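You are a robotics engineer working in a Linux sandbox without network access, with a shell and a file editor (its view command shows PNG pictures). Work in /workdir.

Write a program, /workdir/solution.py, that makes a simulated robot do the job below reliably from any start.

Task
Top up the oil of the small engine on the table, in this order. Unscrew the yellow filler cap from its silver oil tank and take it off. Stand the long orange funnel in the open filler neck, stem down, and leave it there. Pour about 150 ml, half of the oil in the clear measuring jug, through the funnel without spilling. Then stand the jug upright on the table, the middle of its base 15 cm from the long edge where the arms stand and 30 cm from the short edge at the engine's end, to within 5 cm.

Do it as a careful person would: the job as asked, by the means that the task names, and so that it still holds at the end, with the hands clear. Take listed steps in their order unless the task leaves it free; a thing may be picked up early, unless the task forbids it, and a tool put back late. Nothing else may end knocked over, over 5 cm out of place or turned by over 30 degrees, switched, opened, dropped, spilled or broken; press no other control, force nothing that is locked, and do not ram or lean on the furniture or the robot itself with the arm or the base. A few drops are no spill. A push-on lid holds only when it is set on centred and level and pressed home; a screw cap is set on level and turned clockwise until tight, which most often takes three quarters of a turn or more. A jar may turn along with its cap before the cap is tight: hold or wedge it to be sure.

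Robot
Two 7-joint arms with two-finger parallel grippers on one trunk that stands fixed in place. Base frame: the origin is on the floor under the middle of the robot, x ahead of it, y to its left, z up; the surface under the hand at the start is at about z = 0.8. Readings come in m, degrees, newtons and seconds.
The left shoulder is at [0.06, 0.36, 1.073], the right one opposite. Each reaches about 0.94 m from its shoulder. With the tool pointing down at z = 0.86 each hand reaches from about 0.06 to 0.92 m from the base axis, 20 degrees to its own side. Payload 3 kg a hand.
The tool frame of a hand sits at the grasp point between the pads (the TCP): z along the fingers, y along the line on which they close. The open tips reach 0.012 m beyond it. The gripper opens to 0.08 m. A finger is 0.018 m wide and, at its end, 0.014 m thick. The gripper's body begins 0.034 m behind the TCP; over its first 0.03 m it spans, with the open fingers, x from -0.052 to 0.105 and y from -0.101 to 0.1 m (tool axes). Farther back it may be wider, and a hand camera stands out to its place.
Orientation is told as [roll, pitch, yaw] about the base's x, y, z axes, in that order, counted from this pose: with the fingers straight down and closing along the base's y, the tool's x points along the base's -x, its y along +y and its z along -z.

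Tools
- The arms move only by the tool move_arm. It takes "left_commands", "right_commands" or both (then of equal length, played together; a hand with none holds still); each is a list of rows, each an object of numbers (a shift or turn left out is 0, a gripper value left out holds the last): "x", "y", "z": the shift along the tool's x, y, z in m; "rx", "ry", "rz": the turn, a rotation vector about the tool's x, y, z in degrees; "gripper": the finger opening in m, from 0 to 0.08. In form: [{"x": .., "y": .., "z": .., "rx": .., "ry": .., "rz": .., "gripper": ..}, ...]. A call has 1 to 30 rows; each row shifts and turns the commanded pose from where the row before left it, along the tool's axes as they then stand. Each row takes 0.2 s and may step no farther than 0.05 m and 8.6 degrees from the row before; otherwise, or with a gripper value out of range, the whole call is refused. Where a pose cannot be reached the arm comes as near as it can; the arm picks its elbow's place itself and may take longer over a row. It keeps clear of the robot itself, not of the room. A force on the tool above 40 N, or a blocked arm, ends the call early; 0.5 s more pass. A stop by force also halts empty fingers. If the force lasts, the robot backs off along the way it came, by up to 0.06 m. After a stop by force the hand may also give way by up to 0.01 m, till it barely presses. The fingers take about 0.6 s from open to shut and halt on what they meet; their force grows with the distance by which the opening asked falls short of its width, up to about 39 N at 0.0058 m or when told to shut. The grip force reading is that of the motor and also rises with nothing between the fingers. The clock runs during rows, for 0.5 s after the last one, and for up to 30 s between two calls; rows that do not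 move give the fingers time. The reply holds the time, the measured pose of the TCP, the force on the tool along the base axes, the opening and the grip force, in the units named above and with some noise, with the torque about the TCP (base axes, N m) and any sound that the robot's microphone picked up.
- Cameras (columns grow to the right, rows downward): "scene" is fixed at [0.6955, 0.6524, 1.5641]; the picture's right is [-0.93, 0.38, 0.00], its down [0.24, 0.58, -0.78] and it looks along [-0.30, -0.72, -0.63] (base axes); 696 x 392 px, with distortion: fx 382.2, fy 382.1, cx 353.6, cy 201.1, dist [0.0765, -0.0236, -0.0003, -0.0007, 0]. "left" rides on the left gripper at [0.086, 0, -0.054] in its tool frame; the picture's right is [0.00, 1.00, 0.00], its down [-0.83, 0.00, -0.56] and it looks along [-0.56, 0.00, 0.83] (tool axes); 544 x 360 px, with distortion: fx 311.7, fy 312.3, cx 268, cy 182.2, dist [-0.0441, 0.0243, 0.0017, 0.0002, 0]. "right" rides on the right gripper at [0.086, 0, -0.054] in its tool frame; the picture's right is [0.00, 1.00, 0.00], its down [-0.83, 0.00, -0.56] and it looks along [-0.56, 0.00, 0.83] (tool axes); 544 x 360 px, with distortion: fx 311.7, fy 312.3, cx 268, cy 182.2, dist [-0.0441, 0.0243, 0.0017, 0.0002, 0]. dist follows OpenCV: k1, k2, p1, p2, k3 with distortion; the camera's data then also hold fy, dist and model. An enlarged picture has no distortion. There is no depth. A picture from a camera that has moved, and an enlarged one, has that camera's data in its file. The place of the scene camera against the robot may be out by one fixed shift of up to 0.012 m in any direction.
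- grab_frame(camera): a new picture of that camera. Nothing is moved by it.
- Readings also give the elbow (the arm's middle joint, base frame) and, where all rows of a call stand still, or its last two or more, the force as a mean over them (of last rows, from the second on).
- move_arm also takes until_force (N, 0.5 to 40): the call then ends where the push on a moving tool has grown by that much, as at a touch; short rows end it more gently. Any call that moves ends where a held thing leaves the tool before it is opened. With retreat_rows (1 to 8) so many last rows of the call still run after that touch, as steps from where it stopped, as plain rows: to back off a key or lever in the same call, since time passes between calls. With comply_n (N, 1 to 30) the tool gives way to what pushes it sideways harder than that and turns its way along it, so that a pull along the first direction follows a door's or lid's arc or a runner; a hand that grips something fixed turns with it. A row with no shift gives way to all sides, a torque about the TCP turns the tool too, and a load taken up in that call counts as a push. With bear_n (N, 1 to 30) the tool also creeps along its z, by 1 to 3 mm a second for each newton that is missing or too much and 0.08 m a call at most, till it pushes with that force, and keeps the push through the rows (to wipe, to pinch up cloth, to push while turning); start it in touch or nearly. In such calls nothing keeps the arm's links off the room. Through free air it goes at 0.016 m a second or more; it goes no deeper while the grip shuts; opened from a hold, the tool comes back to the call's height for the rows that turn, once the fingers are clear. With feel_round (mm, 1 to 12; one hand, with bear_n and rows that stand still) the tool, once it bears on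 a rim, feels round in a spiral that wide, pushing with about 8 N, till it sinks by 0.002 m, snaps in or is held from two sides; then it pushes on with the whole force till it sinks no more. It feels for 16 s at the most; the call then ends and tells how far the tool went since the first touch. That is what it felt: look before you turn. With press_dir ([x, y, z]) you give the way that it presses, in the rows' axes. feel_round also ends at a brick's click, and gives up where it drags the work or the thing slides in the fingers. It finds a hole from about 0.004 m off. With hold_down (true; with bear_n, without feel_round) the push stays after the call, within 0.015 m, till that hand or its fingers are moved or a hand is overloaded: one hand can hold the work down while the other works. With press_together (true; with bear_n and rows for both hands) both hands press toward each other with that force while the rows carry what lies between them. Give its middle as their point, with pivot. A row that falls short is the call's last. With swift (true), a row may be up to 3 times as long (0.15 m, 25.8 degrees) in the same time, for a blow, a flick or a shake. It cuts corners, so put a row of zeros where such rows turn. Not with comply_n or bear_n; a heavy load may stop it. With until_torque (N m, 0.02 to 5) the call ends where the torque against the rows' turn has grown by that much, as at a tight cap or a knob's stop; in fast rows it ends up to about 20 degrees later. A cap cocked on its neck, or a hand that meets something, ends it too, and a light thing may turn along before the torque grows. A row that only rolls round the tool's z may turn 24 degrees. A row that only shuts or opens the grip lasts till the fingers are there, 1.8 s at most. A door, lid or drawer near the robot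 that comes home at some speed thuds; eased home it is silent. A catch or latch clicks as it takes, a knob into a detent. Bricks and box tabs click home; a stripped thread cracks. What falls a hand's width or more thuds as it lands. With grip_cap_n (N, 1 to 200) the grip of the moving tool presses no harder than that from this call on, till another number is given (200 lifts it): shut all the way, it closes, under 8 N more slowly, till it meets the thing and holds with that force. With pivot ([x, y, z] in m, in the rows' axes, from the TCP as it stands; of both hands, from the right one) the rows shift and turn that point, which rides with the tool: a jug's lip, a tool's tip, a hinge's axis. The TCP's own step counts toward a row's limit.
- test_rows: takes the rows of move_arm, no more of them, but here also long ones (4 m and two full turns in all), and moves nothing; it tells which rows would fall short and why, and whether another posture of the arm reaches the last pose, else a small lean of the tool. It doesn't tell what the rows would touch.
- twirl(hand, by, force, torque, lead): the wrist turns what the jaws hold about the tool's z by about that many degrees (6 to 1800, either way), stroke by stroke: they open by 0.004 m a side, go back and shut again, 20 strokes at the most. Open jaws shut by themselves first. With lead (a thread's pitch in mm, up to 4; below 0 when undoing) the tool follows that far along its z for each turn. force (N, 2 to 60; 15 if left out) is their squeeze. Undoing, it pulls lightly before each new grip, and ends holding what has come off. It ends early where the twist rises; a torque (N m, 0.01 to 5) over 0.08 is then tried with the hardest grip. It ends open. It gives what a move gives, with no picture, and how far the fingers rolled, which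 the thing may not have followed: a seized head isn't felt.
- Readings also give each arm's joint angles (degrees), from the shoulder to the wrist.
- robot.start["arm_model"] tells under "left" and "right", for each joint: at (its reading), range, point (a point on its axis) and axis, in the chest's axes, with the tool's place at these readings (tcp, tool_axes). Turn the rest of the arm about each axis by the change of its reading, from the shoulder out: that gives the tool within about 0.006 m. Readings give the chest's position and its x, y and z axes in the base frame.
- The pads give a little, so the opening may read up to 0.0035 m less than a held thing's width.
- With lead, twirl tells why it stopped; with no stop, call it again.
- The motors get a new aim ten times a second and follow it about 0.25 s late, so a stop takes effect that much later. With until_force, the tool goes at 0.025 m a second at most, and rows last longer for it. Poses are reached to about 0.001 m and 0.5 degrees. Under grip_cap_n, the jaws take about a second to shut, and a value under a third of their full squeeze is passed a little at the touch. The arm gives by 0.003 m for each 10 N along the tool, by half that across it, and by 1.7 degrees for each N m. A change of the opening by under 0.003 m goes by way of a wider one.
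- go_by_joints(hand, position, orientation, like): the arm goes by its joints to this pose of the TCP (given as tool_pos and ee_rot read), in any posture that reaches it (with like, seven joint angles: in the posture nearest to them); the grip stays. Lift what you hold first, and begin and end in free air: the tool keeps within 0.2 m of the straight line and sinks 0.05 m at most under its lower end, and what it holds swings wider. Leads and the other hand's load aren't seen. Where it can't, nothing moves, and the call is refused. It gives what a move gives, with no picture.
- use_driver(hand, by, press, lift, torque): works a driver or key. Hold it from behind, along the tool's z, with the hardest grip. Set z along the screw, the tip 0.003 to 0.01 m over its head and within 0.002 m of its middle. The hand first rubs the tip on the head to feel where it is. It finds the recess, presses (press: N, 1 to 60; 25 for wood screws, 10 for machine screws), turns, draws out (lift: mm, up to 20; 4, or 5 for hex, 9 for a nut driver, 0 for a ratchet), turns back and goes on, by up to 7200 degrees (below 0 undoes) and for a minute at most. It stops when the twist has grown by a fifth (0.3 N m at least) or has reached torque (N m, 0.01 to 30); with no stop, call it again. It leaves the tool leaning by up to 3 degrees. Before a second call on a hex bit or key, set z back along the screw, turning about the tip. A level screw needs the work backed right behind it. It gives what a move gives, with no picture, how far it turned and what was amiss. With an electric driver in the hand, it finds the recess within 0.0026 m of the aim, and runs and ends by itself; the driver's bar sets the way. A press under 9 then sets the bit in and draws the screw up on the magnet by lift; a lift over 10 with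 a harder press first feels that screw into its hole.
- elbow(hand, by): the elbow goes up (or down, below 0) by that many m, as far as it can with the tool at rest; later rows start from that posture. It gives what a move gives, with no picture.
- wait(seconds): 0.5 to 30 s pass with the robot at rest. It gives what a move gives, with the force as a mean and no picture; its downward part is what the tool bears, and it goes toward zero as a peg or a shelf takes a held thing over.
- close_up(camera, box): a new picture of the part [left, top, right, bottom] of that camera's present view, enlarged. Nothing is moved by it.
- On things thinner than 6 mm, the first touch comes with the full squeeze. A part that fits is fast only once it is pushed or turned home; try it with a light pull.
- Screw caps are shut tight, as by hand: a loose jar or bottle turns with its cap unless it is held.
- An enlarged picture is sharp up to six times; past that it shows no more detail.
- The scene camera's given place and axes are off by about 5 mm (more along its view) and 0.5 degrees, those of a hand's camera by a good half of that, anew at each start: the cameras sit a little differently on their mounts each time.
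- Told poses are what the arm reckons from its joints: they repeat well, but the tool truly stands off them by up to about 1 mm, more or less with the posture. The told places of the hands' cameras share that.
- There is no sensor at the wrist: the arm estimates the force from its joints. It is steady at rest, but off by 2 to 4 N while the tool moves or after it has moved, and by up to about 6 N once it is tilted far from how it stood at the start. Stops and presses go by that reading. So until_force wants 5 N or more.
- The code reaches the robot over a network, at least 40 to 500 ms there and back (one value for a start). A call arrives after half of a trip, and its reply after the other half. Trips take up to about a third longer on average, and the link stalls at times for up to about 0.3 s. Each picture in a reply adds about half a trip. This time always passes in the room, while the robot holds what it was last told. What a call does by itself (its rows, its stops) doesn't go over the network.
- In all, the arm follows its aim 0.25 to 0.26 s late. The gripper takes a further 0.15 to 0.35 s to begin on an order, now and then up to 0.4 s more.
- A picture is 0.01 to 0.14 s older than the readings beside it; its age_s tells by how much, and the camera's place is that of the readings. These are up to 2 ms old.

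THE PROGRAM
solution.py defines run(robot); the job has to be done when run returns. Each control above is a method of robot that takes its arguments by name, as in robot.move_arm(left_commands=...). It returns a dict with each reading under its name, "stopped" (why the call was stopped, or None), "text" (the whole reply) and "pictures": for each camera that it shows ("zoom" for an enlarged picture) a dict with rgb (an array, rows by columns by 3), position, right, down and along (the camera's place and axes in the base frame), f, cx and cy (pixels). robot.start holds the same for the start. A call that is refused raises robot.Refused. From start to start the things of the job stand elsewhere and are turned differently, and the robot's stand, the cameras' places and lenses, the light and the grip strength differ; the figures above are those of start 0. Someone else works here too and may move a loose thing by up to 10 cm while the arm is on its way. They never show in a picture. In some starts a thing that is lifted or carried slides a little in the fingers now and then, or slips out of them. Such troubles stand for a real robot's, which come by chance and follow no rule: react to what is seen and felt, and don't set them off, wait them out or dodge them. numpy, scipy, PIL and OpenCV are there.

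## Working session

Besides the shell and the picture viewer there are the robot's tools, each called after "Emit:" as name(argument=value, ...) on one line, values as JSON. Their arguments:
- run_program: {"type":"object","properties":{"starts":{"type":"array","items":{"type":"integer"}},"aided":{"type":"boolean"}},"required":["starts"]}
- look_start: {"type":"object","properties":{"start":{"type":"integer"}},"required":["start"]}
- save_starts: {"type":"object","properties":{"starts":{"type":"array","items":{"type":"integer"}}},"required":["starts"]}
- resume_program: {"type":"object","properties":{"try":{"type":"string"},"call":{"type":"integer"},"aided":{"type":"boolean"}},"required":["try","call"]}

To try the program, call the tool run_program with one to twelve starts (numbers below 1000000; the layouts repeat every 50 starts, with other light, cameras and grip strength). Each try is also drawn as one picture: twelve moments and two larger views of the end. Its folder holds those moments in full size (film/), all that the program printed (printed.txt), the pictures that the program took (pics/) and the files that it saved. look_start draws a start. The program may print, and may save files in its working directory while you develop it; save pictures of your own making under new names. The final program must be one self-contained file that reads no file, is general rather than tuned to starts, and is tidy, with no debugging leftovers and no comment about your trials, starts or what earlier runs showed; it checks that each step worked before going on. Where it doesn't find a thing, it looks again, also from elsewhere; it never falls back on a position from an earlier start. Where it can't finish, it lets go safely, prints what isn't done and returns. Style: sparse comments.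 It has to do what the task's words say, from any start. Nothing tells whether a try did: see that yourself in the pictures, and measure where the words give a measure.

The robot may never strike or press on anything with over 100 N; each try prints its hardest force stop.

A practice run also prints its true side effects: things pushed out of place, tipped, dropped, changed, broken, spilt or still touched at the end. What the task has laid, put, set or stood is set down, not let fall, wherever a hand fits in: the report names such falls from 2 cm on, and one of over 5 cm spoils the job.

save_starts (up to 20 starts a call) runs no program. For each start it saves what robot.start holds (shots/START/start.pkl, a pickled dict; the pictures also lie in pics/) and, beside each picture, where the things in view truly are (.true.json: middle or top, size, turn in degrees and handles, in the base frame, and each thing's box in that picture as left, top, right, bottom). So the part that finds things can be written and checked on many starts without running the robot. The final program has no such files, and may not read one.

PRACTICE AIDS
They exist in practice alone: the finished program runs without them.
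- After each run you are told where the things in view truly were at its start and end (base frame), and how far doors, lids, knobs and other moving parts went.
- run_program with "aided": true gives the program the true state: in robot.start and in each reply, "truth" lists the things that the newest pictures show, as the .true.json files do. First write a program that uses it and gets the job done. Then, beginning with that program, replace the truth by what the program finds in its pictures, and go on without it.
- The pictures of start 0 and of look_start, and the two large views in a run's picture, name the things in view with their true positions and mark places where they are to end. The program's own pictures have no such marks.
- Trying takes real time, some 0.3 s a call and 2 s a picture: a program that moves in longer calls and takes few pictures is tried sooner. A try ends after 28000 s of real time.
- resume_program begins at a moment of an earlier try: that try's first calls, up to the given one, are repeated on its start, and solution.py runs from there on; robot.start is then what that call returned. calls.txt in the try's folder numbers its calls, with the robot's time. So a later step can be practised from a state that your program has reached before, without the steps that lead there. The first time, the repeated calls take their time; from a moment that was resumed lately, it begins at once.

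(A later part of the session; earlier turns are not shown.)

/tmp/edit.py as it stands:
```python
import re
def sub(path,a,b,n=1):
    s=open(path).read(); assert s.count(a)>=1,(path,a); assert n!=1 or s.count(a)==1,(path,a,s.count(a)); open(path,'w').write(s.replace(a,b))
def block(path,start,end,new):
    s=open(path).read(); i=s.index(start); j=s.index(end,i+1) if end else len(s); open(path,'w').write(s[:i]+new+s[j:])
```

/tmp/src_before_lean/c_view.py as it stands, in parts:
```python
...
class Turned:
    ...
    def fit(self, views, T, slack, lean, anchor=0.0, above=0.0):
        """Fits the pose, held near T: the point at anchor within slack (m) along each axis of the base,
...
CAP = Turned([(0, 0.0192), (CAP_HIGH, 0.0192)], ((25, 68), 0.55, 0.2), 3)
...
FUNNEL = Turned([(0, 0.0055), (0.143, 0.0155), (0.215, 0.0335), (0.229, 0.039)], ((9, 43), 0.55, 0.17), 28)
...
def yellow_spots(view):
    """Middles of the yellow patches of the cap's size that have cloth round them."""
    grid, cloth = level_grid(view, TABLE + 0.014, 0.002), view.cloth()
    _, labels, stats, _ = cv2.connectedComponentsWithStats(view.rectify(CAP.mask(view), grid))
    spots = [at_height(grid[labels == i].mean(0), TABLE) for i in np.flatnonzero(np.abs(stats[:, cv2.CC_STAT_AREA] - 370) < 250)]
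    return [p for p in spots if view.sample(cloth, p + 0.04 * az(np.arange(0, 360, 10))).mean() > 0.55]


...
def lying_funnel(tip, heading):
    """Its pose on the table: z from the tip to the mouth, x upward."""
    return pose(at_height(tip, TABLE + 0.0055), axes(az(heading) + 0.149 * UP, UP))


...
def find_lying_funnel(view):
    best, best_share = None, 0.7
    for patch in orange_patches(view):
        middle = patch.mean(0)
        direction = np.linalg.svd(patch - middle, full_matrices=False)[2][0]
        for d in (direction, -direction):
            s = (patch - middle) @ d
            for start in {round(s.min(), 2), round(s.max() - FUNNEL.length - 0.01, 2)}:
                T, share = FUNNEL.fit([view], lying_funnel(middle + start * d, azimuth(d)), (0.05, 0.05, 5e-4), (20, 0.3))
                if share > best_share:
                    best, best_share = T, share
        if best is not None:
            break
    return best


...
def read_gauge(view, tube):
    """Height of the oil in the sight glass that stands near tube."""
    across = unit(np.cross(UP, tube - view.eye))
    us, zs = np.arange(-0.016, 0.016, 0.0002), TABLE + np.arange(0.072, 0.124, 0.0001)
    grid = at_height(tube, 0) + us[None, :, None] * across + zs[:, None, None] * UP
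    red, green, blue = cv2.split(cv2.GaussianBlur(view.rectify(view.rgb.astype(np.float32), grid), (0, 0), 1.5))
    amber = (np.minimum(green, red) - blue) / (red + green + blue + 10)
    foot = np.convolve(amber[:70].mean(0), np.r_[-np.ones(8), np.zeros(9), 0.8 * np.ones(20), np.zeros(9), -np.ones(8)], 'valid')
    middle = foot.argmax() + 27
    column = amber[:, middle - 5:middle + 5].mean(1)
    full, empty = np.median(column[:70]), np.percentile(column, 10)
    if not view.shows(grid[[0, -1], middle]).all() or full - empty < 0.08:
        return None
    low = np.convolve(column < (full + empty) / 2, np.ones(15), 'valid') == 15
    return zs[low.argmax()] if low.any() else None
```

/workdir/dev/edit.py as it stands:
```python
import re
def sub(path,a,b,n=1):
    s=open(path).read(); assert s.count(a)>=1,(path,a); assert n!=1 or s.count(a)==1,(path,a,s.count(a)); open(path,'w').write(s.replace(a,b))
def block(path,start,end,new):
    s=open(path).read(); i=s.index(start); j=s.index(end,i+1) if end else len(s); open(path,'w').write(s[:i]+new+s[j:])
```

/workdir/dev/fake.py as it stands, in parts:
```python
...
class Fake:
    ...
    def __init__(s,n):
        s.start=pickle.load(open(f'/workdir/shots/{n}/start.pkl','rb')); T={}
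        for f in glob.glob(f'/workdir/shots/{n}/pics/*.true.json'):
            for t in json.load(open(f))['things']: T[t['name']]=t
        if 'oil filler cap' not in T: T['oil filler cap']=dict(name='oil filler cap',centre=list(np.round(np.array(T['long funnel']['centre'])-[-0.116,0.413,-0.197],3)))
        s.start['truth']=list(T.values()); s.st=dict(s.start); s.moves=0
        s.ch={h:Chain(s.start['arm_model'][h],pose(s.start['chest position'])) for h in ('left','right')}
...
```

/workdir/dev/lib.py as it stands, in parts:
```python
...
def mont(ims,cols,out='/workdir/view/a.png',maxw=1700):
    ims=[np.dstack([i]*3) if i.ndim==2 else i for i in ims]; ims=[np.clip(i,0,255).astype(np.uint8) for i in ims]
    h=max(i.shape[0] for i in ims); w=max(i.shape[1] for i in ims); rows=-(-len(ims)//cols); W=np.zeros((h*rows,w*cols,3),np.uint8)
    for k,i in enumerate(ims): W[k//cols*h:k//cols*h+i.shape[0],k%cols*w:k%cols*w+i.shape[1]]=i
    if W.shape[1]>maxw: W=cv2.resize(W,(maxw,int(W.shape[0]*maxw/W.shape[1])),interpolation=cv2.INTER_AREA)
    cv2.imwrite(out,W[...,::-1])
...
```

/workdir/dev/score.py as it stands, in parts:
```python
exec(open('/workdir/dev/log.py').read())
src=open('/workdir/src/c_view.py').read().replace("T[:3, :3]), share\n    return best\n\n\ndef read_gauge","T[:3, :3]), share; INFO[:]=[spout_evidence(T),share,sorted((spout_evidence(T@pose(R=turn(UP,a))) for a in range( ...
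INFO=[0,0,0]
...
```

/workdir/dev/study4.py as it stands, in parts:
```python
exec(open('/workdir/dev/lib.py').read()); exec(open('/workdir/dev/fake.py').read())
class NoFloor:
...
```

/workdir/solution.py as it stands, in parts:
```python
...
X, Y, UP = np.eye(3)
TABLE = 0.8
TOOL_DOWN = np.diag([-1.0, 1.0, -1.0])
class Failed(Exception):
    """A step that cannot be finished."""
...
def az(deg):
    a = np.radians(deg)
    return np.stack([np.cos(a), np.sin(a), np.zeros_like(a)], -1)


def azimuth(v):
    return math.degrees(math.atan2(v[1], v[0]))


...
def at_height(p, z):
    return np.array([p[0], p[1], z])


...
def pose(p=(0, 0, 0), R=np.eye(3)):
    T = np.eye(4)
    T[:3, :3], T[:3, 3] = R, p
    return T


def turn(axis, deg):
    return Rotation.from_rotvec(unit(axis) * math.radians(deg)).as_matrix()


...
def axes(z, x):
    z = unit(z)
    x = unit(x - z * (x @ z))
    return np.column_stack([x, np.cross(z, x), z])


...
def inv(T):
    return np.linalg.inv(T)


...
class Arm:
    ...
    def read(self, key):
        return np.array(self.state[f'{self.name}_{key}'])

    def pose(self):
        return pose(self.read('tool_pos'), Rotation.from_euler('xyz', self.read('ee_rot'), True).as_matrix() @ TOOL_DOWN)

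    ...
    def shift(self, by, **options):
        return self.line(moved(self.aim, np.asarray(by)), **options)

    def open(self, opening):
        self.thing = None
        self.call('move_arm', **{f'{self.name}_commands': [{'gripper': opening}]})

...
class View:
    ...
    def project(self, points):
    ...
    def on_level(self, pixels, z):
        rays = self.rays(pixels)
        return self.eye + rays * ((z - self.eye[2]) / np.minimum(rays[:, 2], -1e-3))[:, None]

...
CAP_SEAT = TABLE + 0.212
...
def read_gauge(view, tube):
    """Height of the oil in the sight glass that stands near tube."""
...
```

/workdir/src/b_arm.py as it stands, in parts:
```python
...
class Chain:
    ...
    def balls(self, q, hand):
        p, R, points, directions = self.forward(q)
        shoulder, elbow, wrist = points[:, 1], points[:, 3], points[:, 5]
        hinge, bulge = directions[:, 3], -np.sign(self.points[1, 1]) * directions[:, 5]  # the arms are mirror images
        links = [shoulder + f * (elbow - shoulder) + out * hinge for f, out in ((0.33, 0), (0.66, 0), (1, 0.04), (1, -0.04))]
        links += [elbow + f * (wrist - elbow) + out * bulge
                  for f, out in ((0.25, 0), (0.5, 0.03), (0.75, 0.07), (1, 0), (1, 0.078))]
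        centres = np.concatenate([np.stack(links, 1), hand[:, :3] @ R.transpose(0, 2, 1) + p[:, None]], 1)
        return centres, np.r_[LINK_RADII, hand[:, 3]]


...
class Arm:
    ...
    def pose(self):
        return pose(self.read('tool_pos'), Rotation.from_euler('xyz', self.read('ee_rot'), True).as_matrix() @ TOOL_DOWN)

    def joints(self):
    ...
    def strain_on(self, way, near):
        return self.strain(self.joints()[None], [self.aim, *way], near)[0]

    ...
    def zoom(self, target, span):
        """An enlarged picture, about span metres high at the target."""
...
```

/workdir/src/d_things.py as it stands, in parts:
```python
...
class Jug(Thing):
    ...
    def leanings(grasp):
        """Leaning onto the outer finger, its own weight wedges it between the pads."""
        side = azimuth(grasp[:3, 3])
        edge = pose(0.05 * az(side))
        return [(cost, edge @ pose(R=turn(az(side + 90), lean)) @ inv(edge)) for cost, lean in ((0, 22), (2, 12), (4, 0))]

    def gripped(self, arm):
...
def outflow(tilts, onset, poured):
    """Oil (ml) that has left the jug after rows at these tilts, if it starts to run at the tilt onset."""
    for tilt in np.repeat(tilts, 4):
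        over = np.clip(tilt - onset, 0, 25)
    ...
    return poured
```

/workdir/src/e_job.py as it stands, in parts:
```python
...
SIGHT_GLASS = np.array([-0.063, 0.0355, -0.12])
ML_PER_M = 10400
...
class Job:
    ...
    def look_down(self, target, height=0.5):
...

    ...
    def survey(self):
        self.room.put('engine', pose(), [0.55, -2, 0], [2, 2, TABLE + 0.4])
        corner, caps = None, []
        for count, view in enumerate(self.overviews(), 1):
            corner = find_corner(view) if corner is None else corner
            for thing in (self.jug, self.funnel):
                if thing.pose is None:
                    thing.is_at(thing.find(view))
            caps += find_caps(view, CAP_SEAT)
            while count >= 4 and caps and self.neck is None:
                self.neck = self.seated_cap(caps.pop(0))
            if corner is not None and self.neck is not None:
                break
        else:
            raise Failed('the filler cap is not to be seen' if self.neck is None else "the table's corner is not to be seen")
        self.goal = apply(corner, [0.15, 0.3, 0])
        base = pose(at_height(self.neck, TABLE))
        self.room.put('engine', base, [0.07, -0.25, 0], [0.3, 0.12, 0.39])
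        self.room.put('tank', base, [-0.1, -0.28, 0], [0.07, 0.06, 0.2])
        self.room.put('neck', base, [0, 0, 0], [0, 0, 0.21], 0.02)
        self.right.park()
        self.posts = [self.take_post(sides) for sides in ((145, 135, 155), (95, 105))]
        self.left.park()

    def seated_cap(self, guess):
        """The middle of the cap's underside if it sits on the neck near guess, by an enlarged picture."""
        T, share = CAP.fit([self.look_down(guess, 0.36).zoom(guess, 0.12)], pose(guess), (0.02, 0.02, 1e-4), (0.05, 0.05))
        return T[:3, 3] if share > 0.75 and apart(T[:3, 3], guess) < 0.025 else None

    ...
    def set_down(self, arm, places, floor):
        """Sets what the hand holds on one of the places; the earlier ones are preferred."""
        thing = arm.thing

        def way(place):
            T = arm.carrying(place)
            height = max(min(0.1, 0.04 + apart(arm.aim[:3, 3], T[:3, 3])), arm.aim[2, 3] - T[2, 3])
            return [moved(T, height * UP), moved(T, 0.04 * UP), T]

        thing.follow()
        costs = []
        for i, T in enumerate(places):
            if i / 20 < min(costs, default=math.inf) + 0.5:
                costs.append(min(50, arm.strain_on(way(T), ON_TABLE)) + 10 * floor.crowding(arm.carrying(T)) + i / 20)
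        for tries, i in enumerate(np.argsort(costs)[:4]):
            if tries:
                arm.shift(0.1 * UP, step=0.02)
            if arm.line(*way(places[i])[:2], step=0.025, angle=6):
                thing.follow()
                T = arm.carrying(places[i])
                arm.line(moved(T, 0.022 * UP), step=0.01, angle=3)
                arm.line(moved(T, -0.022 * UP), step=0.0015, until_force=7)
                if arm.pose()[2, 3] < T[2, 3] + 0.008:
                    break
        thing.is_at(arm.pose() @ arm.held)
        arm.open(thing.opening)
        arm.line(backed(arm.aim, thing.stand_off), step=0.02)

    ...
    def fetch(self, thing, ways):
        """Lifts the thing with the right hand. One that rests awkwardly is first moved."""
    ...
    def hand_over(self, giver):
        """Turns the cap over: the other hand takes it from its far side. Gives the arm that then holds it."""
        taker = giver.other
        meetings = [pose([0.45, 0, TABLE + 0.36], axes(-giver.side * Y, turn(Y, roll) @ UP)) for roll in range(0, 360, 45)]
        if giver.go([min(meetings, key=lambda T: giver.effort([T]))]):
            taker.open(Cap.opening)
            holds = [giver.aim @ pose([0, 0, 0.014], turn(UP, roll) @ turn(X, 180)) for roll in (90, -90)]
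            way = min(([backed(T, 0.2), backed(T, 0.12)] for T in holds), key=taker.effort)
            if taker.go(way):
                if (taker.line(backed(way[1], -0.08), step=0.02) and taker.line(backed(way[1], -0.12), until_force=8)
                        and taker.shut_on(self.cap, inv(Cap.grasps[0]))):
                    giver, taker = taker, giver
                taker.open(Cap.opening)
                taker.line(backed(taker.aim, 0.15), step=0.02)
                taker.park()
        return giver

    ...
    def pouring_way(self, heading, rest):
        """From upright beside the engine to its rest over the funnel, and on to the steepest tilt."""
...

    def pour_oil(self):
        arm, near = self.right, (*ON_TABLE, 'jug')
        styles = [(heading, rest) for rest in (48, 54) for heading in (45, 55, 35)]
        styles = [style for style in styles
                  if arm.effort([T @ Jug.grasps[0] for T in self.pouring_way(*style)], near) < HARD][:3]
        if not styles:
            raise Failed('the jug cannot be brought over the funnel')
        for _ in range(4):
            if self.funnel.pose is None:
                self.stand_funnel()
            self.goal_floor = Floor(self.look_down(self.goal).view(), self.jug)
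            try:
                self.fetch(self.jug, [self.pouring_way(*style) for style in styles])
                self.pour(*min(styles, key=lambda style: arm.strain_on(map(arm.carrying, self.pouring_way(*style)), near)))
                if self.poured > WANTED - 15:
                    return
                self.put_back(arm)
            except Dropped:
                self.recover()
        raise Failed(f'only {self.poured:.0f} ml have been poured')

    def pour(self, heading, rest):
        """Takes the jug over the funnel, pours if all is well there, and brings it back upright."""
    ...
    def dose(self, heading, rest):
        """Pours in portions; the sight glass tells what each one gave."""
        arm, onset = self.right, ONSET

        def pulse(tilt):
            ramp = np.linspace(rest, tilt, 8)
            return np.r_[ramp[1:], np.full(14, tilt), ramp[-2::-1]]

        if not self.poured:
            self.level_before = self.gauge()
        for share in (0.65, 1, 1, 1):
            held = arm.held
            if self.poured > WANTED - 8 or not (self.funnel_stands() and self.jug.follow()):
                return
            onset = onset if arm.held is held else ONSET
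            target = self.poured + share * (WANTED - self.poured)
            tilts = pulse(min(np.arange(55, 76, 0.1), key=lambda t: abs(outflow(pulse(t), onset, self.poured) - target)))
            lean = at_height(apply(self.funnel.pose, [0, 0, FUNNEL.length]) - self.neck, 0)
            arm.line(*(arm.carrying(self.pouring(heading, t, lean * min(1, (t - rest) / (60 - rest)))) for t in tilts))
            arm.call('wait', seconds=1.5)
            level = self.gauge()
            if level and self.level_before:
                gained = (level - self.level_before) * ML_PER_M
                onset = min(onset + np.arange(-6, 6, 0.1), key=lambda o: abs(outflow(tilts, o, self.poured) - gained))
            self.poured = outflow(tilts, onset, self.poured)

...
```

```bash
cd /workdir; python3 - <<'E'
exec(open('/workdir/dev/edit.py').read())
s=open('src/d_things.py').read().lstrip('\n'); open('src/d_things.py','w').write(s)
sub('src/e_job.py',"""                if arm.pose()[2, 3] < T[2, 3] + 0.008:
                    break
""","""                if arm.pose()[2, 3] < T[2, 3] + 0.008:
                    break
        else:
            arm.shift((TABLE - 0.02 - (arm.aim @ arm.held)[2, 3]) * UP, step=0.003, until_force=7)
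""")
E
./build.sh final; python3 - <<'E'
import re,ast
s=open('/workdir/solution.py').read()
print([s[:m.start()].count('\n') for m in re.finditer(r'\n{4,}',s)], max(map(len,s.split('\n'))), sum(len(l)>120 for l in s.split('\n')))
t=ast.parse(s)
names=[n.name for n in ast.walk(t) if isinstance(n,(ast.FunctionDef,ast.ClassDef))]+[x.id for n in t.body if isinstance(n,ast.Assign) for tg in n.targets for x in ast.walk(tg) if isinstance(x,ast.Name)]
print([n for n in set(names) if len(re.findall(r'\b'+n+r'\b',s))<2])
for i,l in enumerate(s.split('\n'),1):
    if len(l)>120: print(i,len(l),l.strip()[:70])
E
cat > dev/judge.py <<'E'
exec(open('/workdir/dev/lib.py').read())
import json
from PIL import Image
def load(f):
    p=json.load(open(f)); p['rgb']=np.array(Image.open(f[:-5]+'.png').convert('RGB')); return View(p)
ims=[]
for run in sorted(glob.glob(f'/workdir/runs/{sys.argv[1]}_start*')):
    Z=[load(f) for f in sorted(glob.glob(run+'/pics/*_zoom.json')) if not f.endswith('true.json')]
    c=Z[0].on_level([(272,180)],CAP_SEAT+0.009)[0]; neck=np.array([round(c[0]/0.05)*0.05,round((c[1]+0.02)/0.05)*0.05-0.02,CAP_SEAT]); tube=neck+SIGHT_GLASS
    G=[v for v in Z if np.abs(v.project(tube)-[272,180]).max()<45 and v.f[0]/np.linalg.norm(tube-v.eye)>2500]
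    lv=[read_gauge(v,tube) for v in G]
    print(run.split('_')[-1],neck[:2].round(2),'goal',(neck[:2]+[-0.375,0.02]).round(3),'ml',[l and lv[0] and round((l-lv[0])*ML_PER_M) for l in lv[1:]],open(run+'/printed.txt').read().strip()[:200])
    for v in (G[:1]+G[-1:]):
        u=v.project(tube).astype(int); im=np.ascontiguousarray(v.rgb[40:330,max(0,u[0]-60):u[0]+70]); cv2.putText(im,run.split('start')[-1],(2,14),0,0.5,(0,255,0),1); ims.append(im)
if ims: mont(ims,12)
E
python3 dev/judge.py 040
```

```text
1528 solution.py
[] 129 11
[]
164 125 links = [shoulder + f * (elbow - shoulder) + out * hinge for f, out in
213 121 return pose(self.read('tool_pos'), Rotation.from_euler('xyz', self.rea
618 129 spots = [at_height(grid[labels == i].mean(0), TABLE) for i in np.flatn
661 122 T, share = FUNNEL.fit([view], lying_funnel(middle + start * d, azimuth
738 129 foot = np.convolve(amber[:70].mean(0), np.r_[-np.ones(8), np.zeros(9),
902 122 return [(cost, edge @ pose(R=turn(az(side + 90), lean)) @ inv(edge)) f
1009 125 raise Failed('the filler cap is not to be seen' if self.neck is None e
1021 122 T, share = CAP.fit([self.look_down(guess, 0.36).zoom(guess, 0.12)], po
1293 123 meetings = [pose([0.45, 0, TABLE + 0.36], axes(-giver.side * Y, turn(Y
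1438 123 self.pour(*min(styles, key=lambda style: arm.strain_on(map(arm.carryin
1483 121 tilts = pulse(min(np.arange(55, 76, 0.1), key=lambda t: abs(outflow(pu
start116 [ 0.7  -0.27] goal [ 0.325 -0.25 ] ml [93, 151] 20-65 t=120 unscrew True
76-83 t=159 take (True, 'right', 'funnel', 0.0288, False, False)
84-99 t=190 insert True
109-117 t=244 take (True, 'left', 'jug', 0.0027, -120, 22)
126-136 t=284 take (True, '
start201 [0.55 0.03] goal [0.175 0.05 ] ml [] 22-61 t=95 unscrew True
72-79 t=132 take (True, 'right', 'funnel', 0.0288, False, False)
  see_funnel 86 insert ([-4.0, 6.0, 8.0], 0.8)
80-95 t=161 insert True
106-114 t=219 take (True, 'left', 'jug',
start203 [ 0.8  -0.17] goal [ 0.425 -0.15 ] ml [90, 153] 19-58 t=94 unscrew True
  stop 60 102.9 set_down move_arm stopped in row 22 (right hand): the held thing left the tool; the commanded pose is now the measured one
  snd 60 ['heard: thud']
The cap slip
start207 [ 0.7  -0.27] goal [ 0.325 -0.25 ] ml [89, 154] 20-65 t=112 unscrew True
76-83 t=151 take (True, 'right', 'funnel', 0.0293, False, False)
  see_funnel 90 insert ([-3.0, -5.0, 7.0], 2.6)
84-99 t=181 insert True
  slide 119 take True [ 0.8  2.6 -0.8]
start212 [ 0.7  -0.07] goal [ 0.325 -0.05 ] ml [93, 150] 19-58 t=94 unscrew True
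70-77 t=136 take (True, 'left', 'funnel', 0.0294, False, False)
85-92 t=166 take (True, 'right', 'funnel', 0.029, False, False)
93-108 t=198 insert True
117-126 t=242 take (Tru
start213 [ 0.7  -0.17] goal [ 0.325 -0.15 ] ml [89, 150] 19-58 t=96 unscrew True
68-75 t=130 take (True, 'right', 'funnel', 0.0288, False, False)
  see_funnel 82 insert ([5.0, -3.0, 7.0], 1.1)
76-91 t=158 insert True
99-108 t=186 take (True, 'right', 'jug',
start218 [ 0.75 -0.32] goal [ 0.375 -0.3  ] ml [89, 157] 20-65 t=104 unscrew True
75-82 t=139 take (True, 'right', 'funnel', 0.0288, False, False)
  see_funnel 89 insert ([-7.0, 5.0, 6.0], 1.6)
83-98 t=170 insert True
107-116 t=199 take (True, 'right', 'jug
start223 [ 0.75 -0.27] goal [ 0.375 -0.25 ] ml [85, 155] 20-59 t=91 unscrew True
70-77 t=125 take (True, 'right', 'funnel', 0.0289, False, False)
78-93 t=154 insert True
103-110 t=203 take (True, 'right', 'jug', 0.0037, 120, 22)
117-126 t=231 take (True, 'r
start224 [ 0.7  -0.32] goal [ 0.325 -0.3  ] ml [94, 153] 20-59 t=94 unscrew True
70-77 t=128 take (True, 'right', 'funnel', 0.029, False, False)
78-93 t=157 insert True
103-113 t=203 take (True, 'left', 'jug', 0.0029, 34, 22)
123-132 t=241 take (True, 'righ
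start227 [ 0.7  -0.32] goal [ 0.325 -0.3  ] ml [98, 151] 20-65 t=100 unscrew True
76-83 t=134 take (True, 'right', 'funnel', 0.0294, False, False)
84-99 t=164 insert True
109-118 t=219 take (True, 'left', 'jug', 0.0027, 34, 22)
128-137 t=255 take (True, 'ri
```

```bash
cd /workdir; python3 - <<'E'
exec(open('/workdir/dev/edit.py').read())
sub('src/b_arm.py',"""        links = [shoulder + f * (elbow - shoulder) + out * hinge for f, out in ((0.33, 0), (0.66, 0), (1, 0.04), (1, -0.04))]
""","""        links = [shoulder + f * (elbow - shoulder) + out * hinge
                 for f, out in ((0.33, 0), (0.66, 0), (1, 0.04), (1, -0.04))]
""")
sub('src/b_arm.py',"""        return pose(self.read('tool_pos'), Rotation.from_euler('xyz', self.read('ee_rot'), True).as_matrix() @ TOOL_DOWN)
""","""        R = Rotation.from_euler('xyz', self.read('ee_rot'), degrees=True).as_matrix()
        return pose(self.read('tool_pos'), R @ TOOL_DOWN)
""")
sub('src/c_view.py',"""    spots = [at_height(grid[labels == i].mean(0), TABLE) for i in np.flatnonzero(np.abs(stats[:, cv2.CC_STAT_AREA] - 370) < 250)]
""","""    sized = np.flatnonzero(np.abs(stats[:, cv2.CC_STAT_AREA] - 370) < 250)
    spots = [at_height(grid[labels == i].mean(0), TABLE) for i in sized]
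""")
sub('src/c_view.py',"""                T, share = FUNNEL.fit([view], lying_funnel(middle + start * d, azimuth(d)), (0.05, 0.05, 5e-4), (20, 0.3))
""","""                guess = lying_funnel(middle + start * d, azimuth(d))
                T, share = FUNNEL.fit([view], guess, (0.05, 0.05, 5e-4), (20, 0.3))
""")
sub('src/c_view.py',"""    foot = np.convolve(amber[:70].mean(0), np.r_[-np.ones(8), np.zeros(9), 0.8 * np.ones(20), np.zeros(9), -np.ones(8)], 'valid')
    middle = foot.argmax() + 27
""","""    stripe = np.repeat([-1, 0, 0.8, 0, -1], [8, 9, 20, 9, 8])
    middle = np.convolve(amber[:70].mean(0), stripe, 'valid').argmax() + len(stripe) // 2
""")
sub('src/d_things.py',"""        return [(cost, edge @ pose(R=turn(az(side + 90), lean)) @ inv(edge)) for cost, lean in ((0, 22), (2, 12), (4, 0))]
""","""        return [(cost, edge @ pose(R=turn(az(side + 90), lean)) @ inv(edge))
                for cost, lean in ((0, 22), (2, 12), (4, 0))]
""")
sub('src/e_job.py',"""            raise Failed('the filler cap is not to be seen' if self.neck is None else "the table's corner is not to be seen")
""","""            missing = 'filler cap' if self.neck is None else "table's corner"
            raise Failed(f'the {missing} is not to be seen')
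""")
sub('src/e_job.py',"""        T, share = CAP.fit([self.look_down(guess, 0.36).zoom(guess, 0.12)], pose(guess), (0.02, 0.02, 1e-4), (0.05, 0.05))
""","""        view = self.look_down(guess, 0.36).zoom(guess, 0.12)
        T, share = CAP.fit([view], pose(guess), (0.02, 0.02, 1e-4), (0.05, 0.05))
""")
sub('src/e_job.py',"""        meetings = [pose([0.45, 0, TABLE + 0.36], axes(-giver.side * Y, turn(Y, roll) @ UP)) for roll in range(0, 360, 45)]
""","""        meetings = [pose([0.45, 0, TABLE + 0.36], axes(-giver.side * Y, turn(Y, roll) @ UP))
                    for roll in range(0, 360, 45)]
""")
sub('src/e_job.py',"""            try:
                self.fetch(self.jug, [self.pouring_way(*style) for style in styles])
                self.pour(*min(styles, key=lambda style: arm.strain_on(map(arm.carrying, self.pouring_way(*style)), near)))
""","""            try:
                self.fetch(self.jug, ways)
                self.pour(*styles[np.argmin([arm.strain_on(map(arm.carrying, way), near) for way in ways])])
""")
sub('src/e_job.py',"""            raise Failed('the jug cannot be brought over the funnel')
""","""            raise Failed('the jug cannot be brought over the funnel')
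        ways = [self.pouring_way(*style) for style in styles]
""")
sub('src/e_job.py',"""            tilts = pulse(min(np.arange(55, 76, 0.1), key=lambda t: abs(outflow(pulse(t), onset, self.poured) - target)))
""","""            tilts = min(map(pulse, np.arange(55, 76, 0.1)), key=lambda p: abs(outflow(p, onset, self.poured) - target))
""")
sub('dev/judge.py',"""    c=Z[0].on_level([(272,180)],CAP_SEAT+0.009)[0]; neck=np.array([round(c[0]/0.05)*0.05,round((c[1]+0.02)/0.05)*0.05-0.02,CAP_SEAT]); tube=neck+SIGHT_GLASS
    G=[v for v in Z if np.abs(v.project(tube)-[272,180]).max()<45 and v.f[0]/np.linalg.norm(tube-v.eye)>2500]
""","""    for z in Z[:5]:
        c=z.on_level([(272,180)],CAP_SEAT+0.009)[0]; neck=np.array([round(c[0]/0.05)*0.05,round((c[1]+0.02)/0.05)*0.05-0.02,CAP_SEAT]); tube=neck+SIGHT_GLASS
        G=[v for v in Z if np.abs(v.project(tube)-[272,180]).max()<45 and v.f[0]/np.linalg.norm(tube-v.eye)>2500]
        if G: break
""")
E
./build.sh final; awk 'length>120' solution.py; python3 dev/smoke.py 0 3 2>&1 | tail -20; python3 dev/judge.py 040 | grep '^start' | cut -c1-70
```

```text
1537 solution.py
   set right cap [ 0.52 -0.01  0.8 ] 90
   plan funnel [0.479  0.18   0.8055] -152 0.3
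   plan jug [0.3402 0.0979 0.8   ] 122 1.3
   set right jug [ 0.325 -0.15   0.8  ] 25
0 [ 0.7   -0.17   1.012] moves 27 4.9
   set right cap [0.7  0.03 0.8 ] -45
   plan funnel [0.579  0.18   0.8055] -152 inf
   set left funnel [0.5097 0.1079 0.8055] 28
   plan funnel [0.5097 0.1079 0.8055] -152 1.1
   plan jug [ 0.4977 -0.0209  0.8   ] 145 1.0
   set right jug [ 0.425 -0.15   0.8  ] 45
3 [ 0.8   -0.17   1.012] moves 31 8.9
start116 [ 0.7  -0.27] goal [ 0.325 -0.25 ] ml [93, 151] 20-65 t=120 u
start201 [ 0.7  -0.32] goal [ 0.325 -0.3  ] ml [93, 156] 22-61 t=95 un
start203 [ 0.8  -0.17] goal [ 0.425 -0.15 ] ml [90, 153] 19-58 t=94 un
start207 [ 0.7  -0.27] goal [ 0.325 -0.25 ] ml [89, 154] 20-65 t=112 u
start212 [ 0.7  -0.07] goal [ 0.325 -0.05 ] ml [93, 150] 19-58 t=94 un
start213 [ 0.7  -0.17] goal [ 0.325 -0.15 ] ml [89, 150] 19-58 t=96 un
start218 [ 0.75 -0.32] goal [ 0.375 -0.3  ] ml [89, 157] 20-65 t=104 u
start223 [ 0.75 -0.27] goal [ 0.375 -0.25 ] ml [85, 155] 20-59 t=91 un
start224 [ 0.7  -0.32] goal [ 0.325 -0.3  ] ml [94, 153] 20-59 t=94 un
start227 [ 0.7  -0.32] goal [ 0.325 -0.3  ] ml [98, 151] 20-65 t=100 u
```

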